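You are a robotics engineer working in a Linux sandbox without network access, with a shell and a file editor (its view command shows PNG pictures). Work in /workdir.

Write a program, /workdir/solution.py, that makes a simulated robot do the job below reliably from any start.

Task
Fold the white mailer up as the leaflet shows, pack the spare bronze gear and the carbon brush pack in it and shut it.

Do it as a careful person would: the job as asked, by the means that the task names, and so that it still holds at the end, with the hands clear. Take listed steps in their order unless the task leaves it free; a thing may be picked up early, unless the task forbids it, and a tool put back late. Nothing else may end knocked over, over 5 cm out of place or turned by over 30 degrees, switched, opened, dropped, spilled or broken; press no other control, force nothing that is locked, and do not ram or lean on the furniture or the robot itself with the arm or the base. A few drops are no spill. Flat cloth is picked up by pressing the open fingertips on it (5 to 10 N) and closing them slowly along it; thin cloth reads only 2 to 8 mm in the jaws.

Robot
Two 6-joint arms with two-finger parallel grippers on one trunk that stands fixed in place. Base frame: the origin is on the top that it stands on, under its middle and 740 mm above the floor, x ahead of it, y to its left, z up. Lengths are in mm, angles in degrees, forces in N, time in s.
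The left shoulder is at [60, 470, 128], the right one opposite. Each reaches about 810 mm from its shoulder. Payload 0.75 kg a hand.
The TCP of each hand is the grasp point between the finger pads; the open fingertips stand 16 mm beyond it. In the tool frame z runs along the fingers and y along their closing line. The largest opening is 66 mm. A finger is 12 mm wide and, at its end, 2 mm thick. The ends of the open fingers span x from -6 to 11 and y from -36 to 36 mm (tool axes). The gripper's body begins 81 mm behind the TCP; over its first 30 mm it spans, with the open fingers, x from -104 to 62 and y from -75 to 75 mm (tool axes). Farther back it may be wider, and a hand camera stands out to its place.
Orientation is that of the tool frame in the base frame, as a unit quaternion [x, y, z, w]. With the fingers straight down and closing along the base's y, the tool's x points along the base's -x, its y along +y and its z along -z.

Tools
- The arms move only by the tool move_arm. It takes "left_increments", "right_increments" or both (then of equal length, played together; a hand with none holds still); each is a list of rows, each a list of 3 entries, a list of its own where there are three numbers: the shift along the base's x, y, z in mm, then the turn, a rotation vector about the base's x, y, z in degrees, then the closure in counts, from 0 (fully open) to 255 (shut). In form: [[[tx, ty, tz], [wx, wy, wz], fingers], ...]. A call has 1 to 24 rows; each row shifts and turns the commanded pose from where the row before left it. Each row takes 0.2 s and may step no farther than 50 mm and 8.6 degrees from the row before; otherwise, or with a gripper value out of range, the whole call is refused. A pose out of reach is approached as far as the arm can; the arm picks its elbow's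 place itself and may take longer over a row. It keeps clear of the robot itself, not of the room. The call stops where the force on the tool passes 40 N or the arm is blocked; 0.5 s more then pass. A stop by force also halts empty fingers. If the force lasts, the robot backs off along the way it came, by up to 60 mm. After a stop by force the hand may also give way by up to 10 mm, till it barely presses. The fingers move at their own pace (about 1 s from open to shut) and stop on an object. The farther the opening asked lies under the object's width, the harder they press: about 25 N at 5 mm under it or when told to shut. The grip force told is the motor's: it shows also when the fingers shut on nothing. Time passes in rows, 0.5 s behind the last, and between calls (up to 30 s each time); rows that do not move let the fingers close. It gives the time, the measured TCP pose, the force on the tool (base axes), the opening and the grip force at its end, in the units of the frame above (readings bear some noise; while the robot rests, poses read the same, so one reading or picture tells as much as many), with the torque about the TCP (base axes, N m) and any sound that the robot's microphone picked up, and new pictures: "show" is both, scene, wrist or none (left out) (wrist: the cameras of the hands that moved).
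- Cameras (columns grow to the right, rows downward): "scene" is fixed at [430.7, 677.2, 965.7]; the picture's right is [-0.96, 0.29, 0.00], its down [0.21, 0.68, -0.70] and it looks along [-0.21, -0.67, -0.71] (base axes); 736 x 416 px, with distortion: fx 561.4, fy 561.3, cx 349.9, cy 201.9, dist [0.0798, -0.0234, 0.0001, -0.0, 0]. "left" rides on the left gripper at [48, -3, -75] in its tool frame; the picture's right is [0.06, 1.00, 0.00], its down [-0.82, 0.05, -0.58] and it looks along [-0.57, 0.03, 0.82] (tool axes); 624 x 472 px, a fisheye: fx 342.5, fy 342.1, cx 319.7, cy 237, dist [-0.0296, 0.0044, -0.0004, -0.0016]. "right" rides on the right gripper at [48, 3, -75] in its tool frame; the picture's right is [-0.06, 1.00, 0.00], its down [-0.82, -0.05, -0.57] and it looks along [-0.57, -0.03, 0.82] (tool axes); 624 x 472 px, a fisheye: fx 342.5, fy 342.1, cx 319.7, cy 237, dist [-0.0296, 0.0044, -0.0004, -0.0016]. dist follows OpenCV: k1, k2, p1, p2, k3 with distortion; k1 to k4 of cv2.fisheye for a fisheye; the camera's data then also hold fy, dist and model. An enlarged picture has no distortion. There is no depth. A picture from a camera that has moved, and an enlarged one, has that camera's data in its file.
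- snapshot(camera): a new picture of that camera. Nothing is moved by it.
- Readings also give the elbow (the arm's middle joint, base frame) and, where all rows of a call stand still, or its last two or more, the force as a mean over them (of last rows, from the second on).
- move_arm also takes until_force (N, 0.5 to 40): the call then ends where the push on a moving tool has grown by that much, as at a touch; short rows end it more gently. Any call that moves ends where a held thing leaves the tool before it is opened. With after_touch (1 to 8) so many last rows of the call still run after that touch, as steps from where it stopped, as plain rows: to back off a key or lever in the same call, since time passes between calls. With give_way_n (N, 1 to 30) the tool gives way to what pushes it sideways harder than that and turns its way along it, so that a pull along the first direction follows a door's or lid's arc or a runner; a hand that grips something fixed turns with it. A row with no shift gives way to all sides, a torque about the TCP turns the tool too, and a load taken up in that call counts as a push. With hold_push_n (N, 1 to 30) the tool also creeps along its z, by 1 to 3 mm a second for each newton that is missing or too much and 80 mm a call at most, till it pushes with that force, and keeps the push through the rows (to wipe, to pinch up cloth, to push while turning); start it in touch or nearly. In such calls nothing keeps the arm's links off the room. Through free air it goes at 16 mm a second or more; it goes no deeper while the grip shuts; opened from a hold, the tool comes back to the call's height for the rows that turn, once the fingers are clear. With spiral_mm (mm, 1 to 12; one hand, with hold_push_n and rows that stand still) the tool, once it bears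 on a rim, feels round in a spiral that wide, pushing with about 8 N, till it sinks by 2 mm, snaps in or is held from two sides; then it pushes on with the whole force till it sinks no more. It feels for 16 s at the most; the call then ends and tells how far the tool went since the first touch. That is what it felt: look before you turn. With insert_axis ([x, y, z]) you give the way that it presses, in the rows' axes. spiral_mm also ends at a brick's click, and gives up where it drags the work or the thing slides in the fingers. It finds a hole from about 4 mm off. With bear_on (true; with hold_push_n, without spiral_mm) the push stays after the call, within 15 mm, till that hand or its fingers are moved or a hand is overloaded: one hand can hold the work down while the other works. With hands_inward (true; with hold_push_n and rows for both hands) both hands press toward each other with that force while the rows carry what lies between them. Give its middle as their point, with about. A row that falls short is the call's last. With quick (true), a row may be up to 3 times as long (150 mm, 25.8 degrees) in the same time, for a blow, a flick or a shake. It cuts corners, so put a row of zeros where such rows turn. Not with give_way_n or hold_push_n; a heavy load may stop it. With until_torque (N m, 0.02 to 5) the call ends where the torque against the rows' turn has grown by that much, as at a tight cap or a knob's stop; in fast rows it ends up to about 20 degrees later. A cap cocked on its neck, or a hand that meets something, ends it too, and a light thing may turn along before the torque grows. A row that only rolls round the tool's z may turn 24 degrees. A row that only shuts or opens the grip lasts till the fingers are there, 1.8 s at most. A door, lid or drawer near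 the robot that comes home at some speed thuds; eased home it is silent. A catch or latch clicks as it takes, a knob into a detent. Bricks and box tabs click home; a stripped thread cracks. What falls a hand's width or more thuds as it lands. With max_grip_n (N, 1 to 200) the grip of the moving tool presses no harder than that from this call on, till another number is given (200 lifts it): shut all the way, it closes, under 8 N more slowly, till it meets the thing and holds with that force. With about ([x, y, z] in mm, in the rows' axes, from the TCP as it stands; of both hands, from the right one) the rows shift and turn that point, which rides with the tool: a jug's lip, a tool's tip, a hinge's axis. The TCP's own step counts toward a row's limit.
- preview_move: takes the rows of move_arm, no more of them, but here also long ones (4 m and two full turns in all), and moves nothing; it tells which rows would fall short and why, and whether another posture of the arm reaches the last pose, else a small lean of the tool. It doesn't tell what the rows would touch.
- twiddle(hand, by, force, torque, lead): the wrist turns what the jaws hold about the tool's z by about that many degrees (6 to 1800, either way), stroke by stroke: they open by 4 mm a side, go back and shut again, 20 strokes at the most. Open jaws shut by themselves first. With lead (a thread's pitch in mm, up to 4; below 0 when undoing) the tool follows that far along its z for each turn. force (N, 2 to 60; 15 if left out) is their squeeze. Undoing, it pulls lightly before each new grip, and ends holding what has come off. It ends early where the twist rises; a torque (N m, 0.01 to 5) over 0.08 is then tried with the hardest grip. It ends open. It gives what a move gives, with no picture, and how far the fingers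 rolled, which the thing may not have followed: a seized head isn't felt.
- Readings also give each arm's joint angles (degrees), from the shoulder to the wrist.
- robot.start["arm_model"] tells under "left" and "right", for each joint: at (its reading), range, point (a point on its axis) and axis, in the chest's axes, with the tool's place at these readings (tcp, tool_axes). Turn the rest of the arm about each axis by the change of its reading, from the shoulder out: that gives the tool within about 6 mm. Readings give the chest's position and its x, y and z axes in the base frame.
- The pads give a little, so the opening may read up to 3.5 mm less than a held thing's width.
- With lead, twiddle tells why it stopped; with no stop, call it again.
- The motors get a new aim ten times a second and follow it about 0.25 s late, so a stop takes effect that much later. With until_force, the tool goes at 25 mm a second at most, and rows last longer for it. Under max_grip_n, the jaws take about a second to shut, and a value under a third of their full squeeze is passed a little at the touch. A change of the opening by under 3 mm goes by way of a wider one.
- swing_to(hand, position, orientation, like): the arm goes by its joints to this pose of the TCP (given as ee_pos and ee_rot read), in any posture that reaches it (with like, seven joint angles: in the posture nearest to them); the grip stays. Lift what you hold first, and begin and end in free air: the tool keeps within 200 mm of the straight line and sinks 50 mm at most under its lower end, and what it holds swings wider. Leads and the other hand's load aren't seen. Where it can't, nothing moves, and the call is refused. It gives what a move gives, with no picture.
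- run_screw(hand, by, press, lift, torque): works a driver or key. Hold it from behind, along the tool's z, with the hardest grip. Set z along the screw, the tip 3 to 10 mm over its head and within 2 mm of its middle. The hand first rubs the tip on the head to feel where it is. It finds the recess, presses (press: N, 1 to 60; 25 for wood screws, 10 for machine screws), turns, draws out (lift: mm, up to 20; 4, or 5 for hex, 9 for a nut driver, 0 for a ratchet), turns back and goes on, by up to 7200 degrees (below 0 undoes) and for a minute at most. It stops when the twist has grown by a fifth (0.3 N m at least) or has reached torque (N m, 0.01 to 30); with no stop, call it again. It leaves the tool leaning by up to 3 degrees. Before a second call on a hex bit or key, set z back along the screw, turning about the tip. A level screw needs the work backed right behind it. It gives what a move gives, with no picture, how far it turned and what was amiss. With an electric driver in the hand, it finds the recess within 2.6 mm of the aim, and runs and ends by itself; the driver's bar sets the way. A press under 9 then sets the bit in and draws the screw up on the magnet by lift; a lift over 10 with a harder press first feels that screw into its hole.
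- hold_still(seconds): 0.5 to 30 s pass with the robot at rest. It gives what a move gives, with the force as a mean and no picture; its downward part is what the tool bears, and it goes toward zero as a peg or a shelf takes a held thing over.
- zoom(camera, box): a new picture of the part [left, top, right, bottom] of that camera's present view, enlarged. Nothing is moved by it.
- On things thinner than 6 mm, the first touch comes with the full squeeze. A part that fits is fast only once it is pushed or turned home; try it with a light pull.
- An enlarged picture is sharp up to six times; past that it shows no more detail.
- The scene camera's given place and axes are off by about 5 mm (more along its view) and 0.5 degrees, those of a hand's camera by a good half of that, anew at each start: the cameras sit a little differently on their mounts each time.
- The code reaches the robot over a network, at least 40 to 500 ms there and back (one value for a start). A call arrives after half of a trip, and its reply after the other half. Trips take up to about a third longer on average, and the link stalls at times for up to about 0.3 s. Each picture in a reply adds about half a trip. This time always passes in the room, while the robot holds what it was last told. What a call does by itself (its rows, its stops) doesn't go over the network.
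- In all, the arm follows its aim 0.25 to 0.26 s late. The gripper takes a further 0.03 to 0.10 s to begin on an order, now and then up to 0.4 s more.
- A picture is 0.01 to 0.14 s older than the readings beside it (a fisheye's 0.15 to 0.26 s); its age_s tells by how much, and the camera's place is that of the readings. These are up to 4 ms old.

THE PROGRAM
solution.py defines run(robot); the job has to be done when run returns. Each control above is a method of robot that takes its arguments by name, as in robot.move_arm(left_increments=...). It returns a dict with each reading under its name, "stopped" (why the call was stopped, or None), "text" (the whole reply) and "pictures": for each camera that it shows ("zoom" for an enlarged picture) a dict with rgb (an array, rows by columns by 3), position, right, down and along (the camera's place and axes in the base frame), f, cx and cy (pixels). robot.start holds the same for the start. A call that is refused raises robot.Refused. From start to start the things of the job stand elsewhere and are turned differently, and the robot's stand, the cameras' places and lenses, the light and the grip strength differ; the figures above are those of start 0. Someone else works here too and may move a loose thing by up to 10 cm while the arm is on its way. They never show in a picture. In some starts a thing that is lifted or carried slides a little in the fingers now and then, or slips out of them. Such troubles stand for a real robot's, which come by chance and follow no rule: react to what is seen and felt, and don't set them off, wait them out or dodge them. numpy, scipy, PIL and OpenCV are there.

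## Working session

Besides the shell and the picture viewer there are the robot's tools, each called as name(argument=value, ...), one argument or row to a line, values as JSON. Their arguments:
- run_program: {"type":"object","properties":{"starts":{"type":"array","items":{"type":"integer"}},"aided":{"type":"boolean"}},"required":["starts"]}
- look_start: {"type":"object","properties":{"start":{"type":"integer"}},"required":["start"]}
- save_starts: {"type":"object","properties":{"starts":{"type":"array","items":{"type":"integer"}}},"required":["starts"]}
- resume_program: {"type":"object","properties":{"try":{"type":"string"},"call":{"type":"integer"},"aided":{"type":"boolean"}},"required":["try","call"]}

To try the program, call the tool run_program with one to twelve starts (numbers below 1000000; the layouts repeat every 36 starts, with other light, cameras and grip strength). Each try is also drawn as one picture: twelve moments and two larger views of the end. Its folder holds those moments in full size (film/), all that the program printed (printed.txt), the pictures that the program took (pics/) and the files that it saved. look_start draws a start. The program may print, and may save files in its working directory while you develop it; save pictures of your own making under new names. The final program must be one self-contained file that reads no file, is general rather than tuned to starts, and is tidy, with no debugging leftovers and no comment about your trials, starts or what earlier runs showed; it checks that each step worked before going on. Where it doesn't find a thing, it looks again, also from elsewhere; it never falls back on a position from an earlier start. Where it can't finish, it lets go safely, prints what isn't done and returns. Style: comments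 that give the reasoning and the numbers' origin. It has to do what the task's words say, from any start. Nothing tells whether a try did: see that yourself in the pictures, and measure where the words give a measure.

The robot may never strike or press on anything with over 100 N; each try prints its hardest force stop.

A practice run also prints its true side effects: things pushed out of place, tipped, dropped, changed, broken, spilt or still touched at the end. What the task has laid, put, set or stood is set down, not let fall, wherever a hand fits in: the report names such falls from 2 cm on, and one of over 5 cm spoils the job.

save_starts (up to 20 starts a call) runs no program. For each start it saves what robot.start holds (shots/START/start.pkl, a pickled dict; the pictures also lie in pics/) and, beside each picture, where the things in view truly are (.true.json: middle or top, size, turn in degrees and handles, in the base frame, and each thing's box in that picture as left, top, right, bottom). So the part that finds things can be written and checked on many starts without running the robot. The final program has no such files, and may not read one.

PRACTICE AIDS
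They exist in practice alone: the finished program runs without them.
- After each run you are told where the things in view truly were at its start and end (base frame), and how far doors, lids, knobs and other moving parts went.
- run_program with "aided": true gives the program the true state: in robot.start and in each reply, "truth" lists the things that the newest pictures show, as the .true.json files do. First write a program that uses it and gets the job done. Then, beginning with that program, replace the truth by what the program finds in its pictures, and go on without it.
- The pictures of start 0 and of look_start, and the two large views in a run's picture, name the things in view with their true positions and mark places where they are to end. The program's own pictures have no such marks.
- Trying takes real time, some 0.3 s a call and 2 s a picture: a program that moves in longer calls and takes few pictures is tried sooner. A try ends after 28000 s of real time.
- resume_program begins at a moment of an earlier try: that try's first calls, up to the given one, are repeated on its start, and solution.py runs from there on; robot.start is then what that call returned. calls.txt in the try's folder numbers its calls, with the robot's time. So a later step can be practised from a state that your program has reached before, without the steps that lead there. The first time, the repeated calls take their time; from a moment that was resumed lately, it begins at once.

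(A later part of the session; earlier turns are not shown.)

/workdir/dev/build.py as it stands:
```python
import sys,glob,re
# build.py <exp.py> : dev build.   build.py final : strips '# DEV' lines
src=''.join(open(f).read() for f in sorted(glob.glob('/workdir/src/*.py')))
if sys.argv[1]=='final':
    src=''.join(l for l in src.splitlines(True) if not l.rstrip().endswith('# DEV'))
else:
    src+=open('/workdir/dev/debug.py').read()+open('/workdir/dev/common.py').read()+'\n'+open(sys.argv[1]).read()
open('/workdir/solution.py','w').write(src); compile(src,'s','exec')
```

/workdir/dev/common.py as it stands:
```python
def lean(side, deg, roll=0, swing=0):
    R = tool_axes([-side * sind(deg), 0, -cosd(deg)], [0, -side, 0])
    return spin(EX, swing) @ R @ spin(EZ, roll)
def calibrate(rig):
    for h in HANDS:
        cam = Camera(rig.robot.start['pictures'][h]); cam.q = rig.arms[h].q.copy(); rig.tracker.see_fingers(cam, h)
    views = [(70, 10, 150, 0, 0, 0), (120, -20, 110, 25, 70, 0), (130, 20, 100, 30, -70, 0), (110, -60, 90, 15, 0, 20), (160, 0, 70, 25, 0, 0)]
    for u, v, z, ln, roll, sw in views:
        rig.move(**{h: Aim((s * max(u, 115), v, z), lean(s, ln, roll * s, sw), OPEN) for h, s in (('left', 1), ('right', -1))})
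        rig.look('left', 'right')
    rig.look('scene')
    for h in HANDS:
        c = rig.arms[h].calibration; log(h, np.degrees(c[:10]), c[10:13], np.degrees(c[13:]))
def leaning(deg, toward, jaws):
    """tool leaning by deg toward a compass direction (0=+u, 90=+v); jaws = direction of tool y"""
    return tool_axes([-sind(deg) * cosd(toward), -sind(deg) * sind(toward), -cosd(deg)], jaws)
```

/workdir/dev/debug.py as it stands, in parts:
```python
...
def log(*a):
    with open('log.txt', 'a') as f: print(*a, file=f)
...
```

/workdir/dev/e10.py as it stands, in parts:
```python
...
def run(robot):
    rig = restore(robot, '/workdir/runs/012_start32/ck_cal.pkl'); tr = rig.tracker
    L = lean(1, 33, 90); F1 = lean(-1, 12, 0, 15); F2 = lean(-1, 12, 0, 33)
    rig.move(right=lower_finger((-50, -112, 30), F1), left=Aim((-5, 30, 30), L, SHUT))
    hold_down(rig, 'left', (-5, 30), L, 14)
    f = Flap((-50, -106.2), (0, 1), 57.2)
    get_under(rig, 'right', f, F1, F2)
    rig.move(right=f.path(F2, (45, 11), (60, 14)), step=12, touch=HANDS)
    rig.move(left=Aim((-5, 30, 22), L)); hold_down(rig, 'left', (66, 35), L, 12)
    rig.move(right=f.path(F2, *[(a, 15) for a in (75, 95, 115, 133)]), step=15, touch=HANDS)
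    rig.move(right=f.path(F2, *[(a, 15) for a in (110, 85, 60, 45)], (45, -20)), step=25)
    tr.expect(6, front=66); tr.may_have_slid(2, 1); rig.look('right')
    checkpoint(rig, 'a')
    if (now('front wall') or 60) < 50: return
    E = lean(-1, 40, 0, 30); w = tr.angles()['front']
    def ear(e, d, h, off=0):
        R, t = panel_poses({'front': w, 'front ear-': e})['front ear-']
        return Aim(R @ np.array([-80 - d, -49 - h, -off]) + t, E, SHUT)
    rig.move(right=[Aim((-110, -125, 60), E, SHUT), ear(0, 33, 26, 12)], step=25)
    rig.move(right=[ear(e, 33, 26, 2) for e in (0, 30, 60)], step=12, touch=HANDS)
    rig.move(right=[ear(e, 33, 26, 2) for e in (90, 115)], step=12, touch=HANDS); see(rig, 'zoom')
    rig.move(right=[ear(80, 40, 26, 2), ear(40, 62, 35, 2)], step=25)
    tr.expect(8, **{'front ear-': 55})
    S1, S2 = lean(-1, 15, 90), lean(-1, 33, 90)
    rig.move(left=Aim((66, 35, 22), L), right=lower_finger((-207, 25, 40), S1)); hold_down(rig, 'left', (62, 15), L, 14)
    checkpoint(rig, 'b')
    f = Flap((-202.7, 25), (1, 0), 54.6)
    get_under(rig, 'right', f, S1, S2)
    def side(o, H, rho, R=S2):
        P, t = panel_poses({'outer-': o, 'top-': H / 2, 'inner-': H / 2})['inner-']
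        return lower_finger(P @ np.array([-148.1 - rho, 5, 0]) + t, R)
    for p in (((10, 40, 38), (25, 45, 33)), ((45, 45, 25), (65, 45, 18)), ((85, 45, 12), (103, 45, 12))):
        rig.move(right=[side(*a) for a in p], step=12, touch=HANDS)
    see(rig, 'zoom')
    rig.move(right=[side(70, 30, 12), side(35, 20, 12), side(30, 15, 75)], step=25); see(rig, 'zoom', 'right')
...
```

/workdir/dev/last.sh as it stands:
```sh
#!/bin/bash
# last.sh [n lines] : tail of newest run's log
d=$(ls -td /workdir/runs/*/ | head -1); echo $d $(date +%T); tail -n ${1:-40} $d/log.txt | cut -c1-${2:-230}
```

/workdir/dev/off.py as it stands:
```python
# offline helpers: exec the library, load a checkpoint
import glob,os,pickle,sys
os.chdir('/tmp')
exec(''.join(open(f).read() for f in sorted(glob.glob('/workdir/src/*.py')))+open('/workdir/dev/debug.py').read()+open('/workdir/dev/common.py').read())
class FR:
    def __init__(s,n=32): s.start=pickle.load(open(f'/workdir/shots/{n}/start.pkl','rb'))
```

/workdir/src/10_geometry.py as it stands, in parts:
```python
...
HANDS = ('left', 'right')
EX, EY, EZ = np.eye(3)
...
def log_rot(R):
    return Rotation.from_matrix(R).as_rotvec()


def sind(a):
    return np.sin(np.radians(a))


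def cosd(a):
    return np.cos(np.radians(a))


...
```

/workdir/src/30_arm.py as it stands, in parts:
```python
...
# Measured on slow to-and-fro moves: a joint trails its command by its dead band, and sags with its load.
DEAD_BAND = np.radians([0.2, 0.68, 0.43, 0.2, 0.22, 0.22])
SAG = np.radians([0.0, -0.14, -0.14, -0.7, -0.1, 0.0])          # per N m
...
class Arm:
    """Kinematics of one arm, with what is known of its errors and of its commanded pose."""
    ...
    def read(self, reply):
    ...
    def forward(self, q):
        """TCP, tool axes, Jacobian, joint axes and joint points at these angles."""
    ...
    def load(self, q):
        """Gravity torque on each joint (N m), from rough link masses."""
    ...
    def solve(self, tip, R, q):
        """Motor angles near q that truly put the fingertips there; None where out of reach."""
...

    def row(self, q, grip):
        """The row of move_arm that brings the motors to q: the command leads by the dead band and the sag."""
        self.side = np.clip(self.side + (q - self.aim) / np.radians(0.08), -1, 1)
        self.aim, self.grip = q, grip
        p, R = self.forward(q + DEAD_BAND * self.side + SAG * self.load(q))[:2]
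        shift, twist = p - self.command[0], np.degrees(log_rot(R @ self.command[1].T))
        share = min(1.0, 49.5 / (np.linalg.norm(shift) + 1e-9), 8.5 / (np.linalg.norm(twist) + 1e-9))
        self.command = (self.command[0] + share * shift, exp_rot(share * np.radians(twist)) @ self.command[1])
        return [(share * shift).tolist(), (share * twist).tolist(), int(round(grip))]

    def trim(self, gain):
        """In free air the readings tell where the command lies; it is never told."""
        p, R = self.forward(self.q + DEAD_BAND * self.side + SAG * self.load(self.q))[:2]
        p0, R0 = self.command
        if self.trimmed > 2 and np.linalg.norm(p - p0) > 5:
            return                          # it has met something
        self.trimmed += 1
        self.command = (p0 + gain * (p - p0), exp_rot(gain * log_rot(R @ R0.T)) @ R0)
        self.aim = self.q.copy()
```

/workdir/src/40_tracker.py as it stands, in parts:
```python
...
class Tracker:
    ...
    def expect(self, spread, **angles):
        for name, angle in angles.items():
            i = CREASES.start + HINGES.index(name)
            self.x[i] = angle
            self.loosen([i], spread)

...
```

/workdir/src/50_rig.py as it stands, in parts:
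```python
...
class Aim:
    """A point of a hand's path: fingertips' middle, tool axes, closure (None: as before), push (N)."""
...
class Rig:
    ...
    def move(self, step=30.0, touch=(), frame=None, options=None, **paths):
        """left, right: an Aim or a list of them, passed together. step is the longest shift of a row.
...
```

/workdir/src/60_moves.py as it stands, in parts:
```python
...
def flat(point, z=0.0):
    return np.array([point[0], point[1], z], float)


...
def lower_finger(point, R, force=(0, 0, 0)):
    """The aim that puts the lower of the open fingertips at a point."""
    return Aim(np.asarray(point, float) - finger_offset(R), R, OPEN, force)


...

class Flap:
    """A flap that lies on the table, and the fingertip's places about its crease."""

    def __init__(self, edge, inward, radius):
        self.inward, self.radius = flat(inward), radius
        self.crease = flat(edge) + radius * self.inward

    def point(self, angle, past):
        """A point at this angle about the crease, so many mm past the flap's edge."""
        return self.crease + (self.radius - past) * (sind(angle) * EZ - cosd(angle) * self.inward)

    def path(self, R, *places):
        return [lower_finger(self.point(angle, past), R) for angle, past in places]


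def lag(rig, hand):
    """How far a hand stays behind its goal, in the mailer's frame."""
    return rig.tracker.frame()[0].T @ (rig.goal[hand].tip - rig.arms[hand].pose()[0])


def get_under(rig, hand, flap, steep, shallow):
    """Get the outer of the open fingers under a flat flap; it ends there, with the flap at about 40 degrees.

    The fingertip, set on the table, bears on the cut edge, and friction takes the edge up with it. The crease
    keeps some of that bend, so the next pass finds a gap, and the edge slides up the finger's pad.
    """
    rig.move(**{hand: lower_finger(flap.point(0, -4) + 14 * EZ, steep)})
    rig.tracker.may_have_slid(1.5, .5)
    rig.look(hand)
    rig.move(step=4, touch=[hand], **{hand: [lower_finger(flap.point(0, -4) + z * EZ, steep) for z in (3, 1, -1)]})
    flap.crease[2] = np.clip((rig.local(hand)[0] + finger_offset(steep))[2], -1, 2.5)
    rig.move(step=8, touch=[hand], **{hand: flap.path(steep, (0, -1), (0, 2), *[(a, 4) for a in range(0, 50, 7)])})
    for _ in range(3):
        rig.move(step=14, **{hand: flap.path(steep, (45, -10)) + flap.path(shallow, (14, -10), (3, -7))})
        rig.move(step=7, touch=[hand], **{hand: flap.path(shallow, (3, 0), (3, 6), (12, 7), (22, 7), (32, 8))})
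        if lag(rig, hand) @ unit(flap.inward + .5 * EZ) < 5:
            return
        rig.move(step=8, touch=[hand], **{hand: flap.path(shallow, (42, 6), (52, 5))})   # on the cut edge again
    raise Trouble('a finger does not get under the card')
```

```bash
cd /workdir; cat > /tmp/t.py <<'E'
exec(open('/workdir/dev/off.py').read())
import matplotlib; matplotlib.use('Agg')
E
cat > /tmp/t.py <<'E'
exec(open('/workdir/dev/off.py').read())
rows=[]
for run,h,nmax in (('007_start13','left',999),('007_start13','right',999),('007_start32','left',999)):
    st,L=pickle.load(open(f'/workdir/runs/{run}/log.pkl','rb')); a=Arm(st,h); prev=None; D=[]
    for d in L:
        if d['hand']!=h: continue
        a.read(d); q=a.q.copy(); qc=q.copy()
        for i in range(20):
            p,R,J=a.forward(qc)[:3]; qc=qc+np.linalg.solve(J,np.r_[d['cmd'][0]-p,log_rot(d['cmd'][1]@R.T)])
        if prev is not None and d.get('pic') is None: D.append((q,qc-q,q-prev,a.load(q)))
        prev=q
    for j in range(6):
        X=np.array([(np.sign(x[2][j]),x[3][j],np.degrees(x[1][j]),np.degrees(x[2][j])) for x in D if abs(x[2][j])>np.radians(.1)])
        A=np.c_[np.ones(len(X)),X[:,0],X[:,1],X[:,0]*abs(X[:,1])]
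        if j==0: A=A[:,:2]
        c=np.linalg.lstsq(A,X[:,2],rcond=None)[0]; print(run,h,j,len(X),'load',np.round([X[:,1].min(),X[:,1].max()],1),np.round(c,3).tolist(),'sd',round(np.std(X[:,2]-A@c),2))
E
python3 /tmp/t.py
```

```text
007_start13 left 0 57 load [0. 0.] [0.234, 0.16] sd 0.3
007_start13 left 1 54 load [3.8 8.6] [0.955, 0.094, -0.194, 0.088] sd 0.39
007_start13 left 2 74 load [2.8 3.6] [-0.246, 0.922, -0.068, -0.16] sd 0.44
007_start13 left 3 51 load [-0.5  0. ] [-1.408, -0.787, -1.818, 2.693] sd 0.51
007_start13 left 4 61 load [-0.3  0.3] [-0.465, -0.531, 0.785, 4.869] sd 0.54
007_start13 left 5 73 load [-0.   0.1] [0.737, 0.141, -13.912, 6.779] sd 0.57
007_start13 right 0 45 load [-0. -0.] [0.045, 0.076] sd 0.25
007_start13 right 1 46 load [1.5 7.1] [0.658, 0.775, -0.2, -0.032] sd 0.4
007_start13 right 2 61 load [3.2 3.6] [7.872, -1.772, -2.228, 0.594] sd 0.36
007_start13 right 3 49 load [-0.4  0.5] [-0.256, 0.148, -0.647, 0.512] sd 0.62
007_start13 right 4 58 load [-0.1  0.5] [-0.32, 0.0, 1.55, 0.365] sd 0.45
007_start13 right 5 52 load [-0.1  0.1] [0.389, 0.1, -22.442, -4.714] sd 0.51
007_start32 left 0 59 load [0. 0.] [0.637, 0.139] sd 0.28
007_start32 left 1 55 load [1.7 6.9] [2.269, 0.385, -0.417, 0.048] sd 0.36
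007_start32 left 2 73 load [2.9 3.8] [2.603, 1.764, -0.598, -0.383] sd 0.52
007_start32 left 3 65 load [-0.5  0.1] [-2.16, -0.57, -5.117, 3.449] sd 0.84
007_start32 left 4 60 load [-0.3  0.4] [-2.05, 0.052, -0.337, 0.206] sd 0.8
007_start32 left 5 79 load [-0.   0.1] [0.963, 0.215, -14.775, 14.248] sd 1.07
```

```bash
cd /workdir; python3 - <<'E'
s=open('src/30_arm.py').read()
s=s.replace("DEAD_BAND = np.radians([0.2, 0.68, 0.43, 0.2, 0.22, 0.22])","DEAD_BAND = np.radians([0.2, 0.2, 0.43, 0.2, 0.22, 0.22])\nBAND_GROWTH = np.radians([0.0, 0.1, 0.0, 0.0, 0.0, 0.0])          # per N m")
s=s.replace("self.forward(q + DEAD_BAND * self.side + SAG * self.load(q))","self.forward(q + self.lead(q))").replace("self.forward(self.q + DEAD_BAND * self.side + SAG * self.load(self.q))","self.forward(self.q + self.lead(self.q))")
s=s.replace("    def row(self, q, grip):","""    def lead(self, q):
        load = self.load(q)
        return (DEAD_BAND + BAND_GROWTH * np.abs(load)) * self.side + SAG * load

    def row(self, q, grip):""")
open('src/30_arm.py','w').write(s)
s=open('src/60_moves.py').read()
s=s.replace('''    def __init__(self, edge, inward, radius):
        self.inward, self.radius = flat(inward), radius''','''    def __init__(self, edge, inward, radius, stiffness):
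        self.inward, self.radius, self.stiffness = flat(inward), radius, stiffness''')
s=s.replace('''        return [lower_finger(self.point(angle, past), R) for angle, past in places]
''','''        return [lower_finger(self.point(angle, past), R) for angle, past in places]

    def sweep(self, R, *places):
        """The same with the push that the crease asks for."""
        return [lower_finger(self.point(a, past), R, self.stiffness * bending(a) / (self.radius - past)
                             * (cosd(a) * EZ + sind(a) * self.inward)) for a, past in places]
''')
s=s.replace("class Flap:",'''def bending(angle):
    """The springy part of a first bend (degrees); the rest of it stays in the crease."""
    return min(angle, 6.3 + 0.45 * angle)


class Flap:''')
a=s.index("    for _ in range(3):")
s=s[:a]+'''    rig.move(step=14, **{hand: flap.path(steep, (45, -10)) + flap.path(shallow, (14, -10), (3, -7))})
    rig.move(step=7, touch=[hand], **{hand: flap.path(shallow, (3, 0), (3, 6)) + flap.sweep(shallow, (12, 7), (22, 7), (32, 8))})
'''
open('src/60_moves.py','w').write(s)
s=open('dev/e10.py').read()
s=s.replace("(-5, 30, 30)","(15, 33, 30)").replace("(-5, 30), L, 14","(15, 33), L, 15").replace("(0, 1), 57.2)","(0, 1), 57.2, 2.6)").replace("(1, 0), 54.6)","(1, 0), 54.6, 1.)").replace("-50, -1","-42, -1")
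a=s.index("    rig.move(right=f.path(F2, (45, 11)"); b=s.index("    tr.expect(6, front")
s=s[:a]+'''    rig.move(right=f.sweep(F2, (45, 10), (60, 12), (75, 12), (90, 12)), step=12, touch=HANDS)
    rig.move(right=f.sweep(F2, (110, 12), (130, 12)), step=15, touch=HANDS)
    rig.move(right=f.path(F2, *[(a, 12) for a in (110, 85, 60, 45)], (45, -20)), step=25)
'''+s[b:]
s=s.replace("Aim((66, 35, 22), L)","Aim((15, 33, 22), L)")
open('dev/e10.py','w').write(s)
E
python3 dev/build.py dev/e10.py; python3 dev/fake.py 32
```

```text
== a 25 s
== b 40 s
#42  r jointstep -20
== c 61 s
time 61
```

resume_program(
  try="012_start32",
  call=16,
  aided=true,
)

```text
start 32: the program ran to its end; ended at 72 s after 35 calls; force stops 0; side effects: spares box is still touched; picture: runs/025_start32/film.png
truly, at the start (base frame, mm): white mailer middle [247.0, 25.0, 2.0], turned 93.0 degrees; spare bronze gear middle [277.0, -340.0, 8.0], turned -72.0 degrees; white mailer inside top [243.0, 25.0, 3.0], turned 93.0 degrees; carbon brush pack middle [60.0, -215.0, 9.0], turned 138.0 degrees; white mailer front wall middle [325.0, 29.0, 2.0], turned to 0.0 degrees (shut 90.0, open 0.0); white mailer left front ear middle [329.0, -72.0, 2.0], turned to -0.0 degrees (shut 90.0, open 0.0); white mailer left outer wall middle [253.0, -87.0, 2.0], turned to -0.0 degrees (shut 90.0, open 0.0); white mailer left wall top middle [254.0, -119.0, 2.0], turned to -0.0 degrees (shut 90.0, open 0.0); white mailer back wall middle [169.0, 22.0, 2.0], turned to -0.0 degrees (shut 90.0, open 0.0); white mailer left back ear middle [176.0, -79.0, 2.0], turned to 0.0 degrees (shut 90.0, open 0.0); white mailer left inner wall middle [256.0, -151.0, 2.0], turned to -0.0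 degrees (shut 90.0, open 0.0); white mailer right front ear middle [319.0, 130.0, 2.0], turned to -0.0 degrees (shut 90.0, open 0.0); white mailer right outer wall middle [242.0, 138.0, 2.0], turned to -0.0 degrees (shut 90.0, open 0.0); white mailer right back ear middle [166.0, 123.0, 2.0], turned to 0.0 degrees (shut 90.0, open 0.0); white mailer right wall top middle [240.0, 170.0, 2.0], turned to -0.0 degrees (shut 90.0, open 0.0); white mailer lid middle [93.0, 18.0, 2.0], turned to -0.0 degrees (shut 90.0, open 0.0)
truly, at the end (base frame, mm): white mailer middle [244.0, 27.0, 2.0], turned 90.0 degrees; spare bronze gear middle [277.0, -340.0, 8.0], turned -72.0 degrees; white mailer inside top [240.0, 27.0, 3.0], turned 90.0 degrees; carbon brush pack middle [60.0, -215.0, 9.0], turned 138.0 degrees; white mailer right outer wall middle [244.0, 139.0, 2.0], turned to 0.2 degrees (shut 90.0, open 0.0); white mailer right back ear middle [167.0, 127.0, 2.0], turned to 0.2 degrees (shut 90.0, open 0.0); white mailer right wall top middle [243.0, 171.0, 2.0], turned to -0.0 degrees (shut 90.0, open 0.0); white mailer right front ear middle [310.0, 128.0, 23.0], turned to -0.1 degrees (shut 90.0, open 0.0); white mailer left inner wall middle [246.0, -140.0, 26.0], turned to 7.9 degrees (shut 90.0, open 0.0); white mailer back wall middle [166.0, 26.0, 2.0], turned to 0.0 degrees (shut 90.0, open 0.0); white mailer right inner wall middle [243.0, 203.0, 2.0], turned to -0.0 degrees (shut 90.0, open 0.0); white mailer front wall middle [311.0, 27.0, 24.0], turned to 51.3 degrees (shut 90.0, open 0.0); white mailer left wall top middle [246.0, -118.0, 4.0], turned to 37.1 degrees (shut 90.0, open 0.0); white mailer left outer wall middle [245.0, -86.0, 2.0], turned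 to -0.0 degrees (shut 90.0, open 0.0); white mailer left front ear middle [309.0, -74.0, 25.0], turned to 9.2 degrees (shut 90.0, open 0.0); white mailer right lid wing middle [89.0, 118.0, 2.0], turned to 0.1 degrees (shut 90.0, open 0.0)
truly, parts that move: white mailer front wall turns from 90 (shut) to 0 (open) degrees: 0 at the start, 0 to 134 on the way, 51.3 at the end; white mailer left front ear turns from 90 (shut) to 0 (open) degrees: -0 at the start, -0.1 to 25.5 on the way, 9.2 at the end; white mailer left outer wall turns from 90 (shut) to 0 (open) degrees: -0 at the start, -0.1 to 13.7 on the way, -0 at the end; white mailer left wall top turns from 90 (shut) to 0 (open) degrees: -0 at the start, -1 to 37.1 on the way, 37.1 at the end; white mailer back wall turns from 90 (shut) to 0 (open) degrees: -0 at the start, -0 to 0.8 on the way, 0 at the end; white mailer left back ear turns from 90 (shut) to 0 (open) degrees: 0 at the start, 0 to 0 on the way, 0 at the end; white mailer left inner wall turns from 90 (shut) to 0 (open) degrees: -0 at the start, -0 to 24.4 on the way, 7.9 at the end; white mailer right front ear turns from 90 (shut) to 0 (open) degrees: -0 at the start, -0.1 to -0 on the way, -0.1 at the end
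```

```bash
cd /workdir; dev/last.sh 60 | tail -n +6
```

```text
#21 match right 125/143 ok (250.5,27.5) y92.8 sd[1.4 1.3]  | M(247,25,2) y93 t0
#22 29s/18 R[-35.9 -78.7   8.1] e[ 0.7 -0.1 -0.6] F[ 1 -1  4] | M(247,25,2) y93 t0
#23 32s/23 R[-37.9 -51.3  51.4] e[-1.3  1.1  2.6] F[ 6 -6 -4] | M(247,25,2) y93 t0
#24 34s/27 R[-38.4 -88.   19. ] e[-1.8 -1.9 -2.3] F[-13  13   0] | M(247,25,2) y93 t0
#25 36s/32 R[-40.4 -71.4  45.3] e[-3.8 -7.7  1.3] F[ 20 -23  -6] | M(245,24,2) y91 t1 front=25
#26 38s/35 R[-36.7 -23.4  69.2] e[-0.1 -1.4  6.1] F[ 12 -18  -1] | M(244,24,2) y91 t0 front=86
#27 39s/39 R[-33.5  13.3  55.2] e[3.1 6.2 2.6] F[ 14 -15  -1] | M(244,24,2) y91 t0 front=134
#28 41s/42 R[-36.  -75.6  73.9] e[0.7 0.9 1.4] F[-16  15  -1] | M(244,24,2) y91 t0 front=67
#29 match right 78/123 ok (250.0,28.1) y91.3 sd[1.6 1.6] front=66~6 | M(244,24,2) y91 t0 front=67
== checkpoint a call 29
#30 44s/49 R[-113.4  -72.5   22.1] e[-0.4 -0.6  2.3] F[  7 -11  -5] | M(244,24,2) y91 t0 front=67
#31 46s/53 R[-102.8  -41.7   35.8] e[-3.3 -6.6 -0.3] F[  6 -13  -6] | M(244,24,2) y91 t0 front=89 fe-=22
#32 47s/56 R[-75.8 -47.7  38.2] e[ -6.6 -16.8   0.2] F[-9  2  2] | M(244,24,2) y91 t0 front=96 fe-=26
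#34 see zoom | M(244,24,2) y91 t0 front=96 fe-=25
#35 49s/62 R[-129.4  -28.9   49.1] e[0.3 0.4 0.5] F[ 7 -9 -6] | M(241,22,2) y88 t0 front=67 fe-=9
#36 52s/67 L[14.5 31.9 21.7] e[-0.5 -1.1 -0.3] F[-3 -1 -7] R[-173.6   25.3   50.3] e[1.6 0.3 1.7] F[-4  2 -3] | M(241,25,2) y88 t0 front=67 fe-=9
#37 53s/68 L[61.9 15.8 17.3] e[-0.1  0.8 -0.7] F[-8 -3 -7] | M(241,25,2) y88 t0 front=67 fe-=9
#38 55s/72 L[63.6 15.6  2. ] e[ 1.6  0.6 -1. ] F[ 0  0 19] | M(241,25,2) y88 t0 front=67 fe-=9
== checkpoint b call 38
#39 56s/74 R[-174.4   24.6   23. ] e[ 0.4 -0.4  0.4] F[ 0 -1  4] | M(241,25,2) y88 t0 front=67 fe-=9
#40 match right 13/105 BAD (248.5,26.6) y90.5 sd[2.2 2.2] front=65~6 fe-=55~8 | M(241,25,2) y88 t0 front=67 fe-=9
#41 58s/79 R[-175.3   25.3    8.2] e[-0.5  0.3  0.6] F[-1  0 13] | M(241,25,2) y88 t0 front=67 fe-=9
#42 61s/84 R[-163.3   21.7   42.7] e[-13.9  -3.3  -3.7] F[-24   9   7] | M(242,26,2) y89 t0 front=67 fe-=9 t-=12 i-=24
#43 62s/88 R[-182.7   25.8   19.2] e[-0.7  0.8 -1.6] F[-1 -1  5] | M(242,26,2) y89 t0 front=67 fe-=9 t-=-1 i-=6
#44 65s/92 R[-160.3   23.8   42.6] e[-0.4 -1.2  0.3] F[-1 -2 -8] | M(242,26,2) y89 t0 front=64 fe-=10 o-=6 t-=9 i-=17
#45 66s/96 R[-127.3    5.4   76.2] e[-1.8  0.4 -3.3] F[-9  7 -2] | M(244,27,2) y90 t0 front=50 fe-=18 o-=14 t-=36 i-=24
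#46 68s/101 R[-75.9   5.4  96.7] e[-0.2  0.4  0.4] F[-8  6 -1] | M(244,27,2) y90 t0 front=51 fe-=9 t-=37 i-=8
#47 70s/103 R[-28.9   5.3  89.9] e[0.4 0.3 0.8] F[-9  4  1] | M(244,27,2) y90 t0 front=51 fe-=9 t-=37
#48 see zoom | M(244,27,2) y90 t0 front=51 fe-=9 t-=37
#49 72s/108 R[-165.7    4.8  105.1] e[-0.4 -0.2  0.5] F[ 8 -7 -3] | M(244,27,2) y90 t0 front=51 fe-=9 t-=37 i-=8
#50 see zoom | M(244,27,2) y90 t0 front=51 fe-=9 t-=37 i-=8
#51 see right | M(244,27,2) y90 t0 front=51 fe-=9 t-=37 i-=8
== checkpoint c call 51
```

```bash
cd /workdir; wc -l src/*.py dev/*.py
```

```text
   85 src/10_geometry.py
   76 src/20_mailer.py
  135 src/30_arm.py
  254 src/40_tracker.py
  143 src/50_rig.py
   68 src/60_moves.py
   32 dev/base0.py
   68 dev/base1.py
    8 dev/build.py
   17 dev/cam.py
   16 dev/common.py
   78 dev/debug.py
   17 dev/e1.py
   37 dev/e10.py
   19 dev/e2.py
   14 dev/e3.py
    9 dev/e4.py
   22 dev/e5.py
   19 dev/e6.py
   17 dev/e7.py
   32 dev/e8.py
   27 dev/e9.py
   36 dev/errfit.py
   68 dev/fake.py
   67 dev/fitcam.py
   29 dev/kin.py
   41 dev/model.py
   12 dev/mont.py
    6 dev/off.py
 1452 total
```

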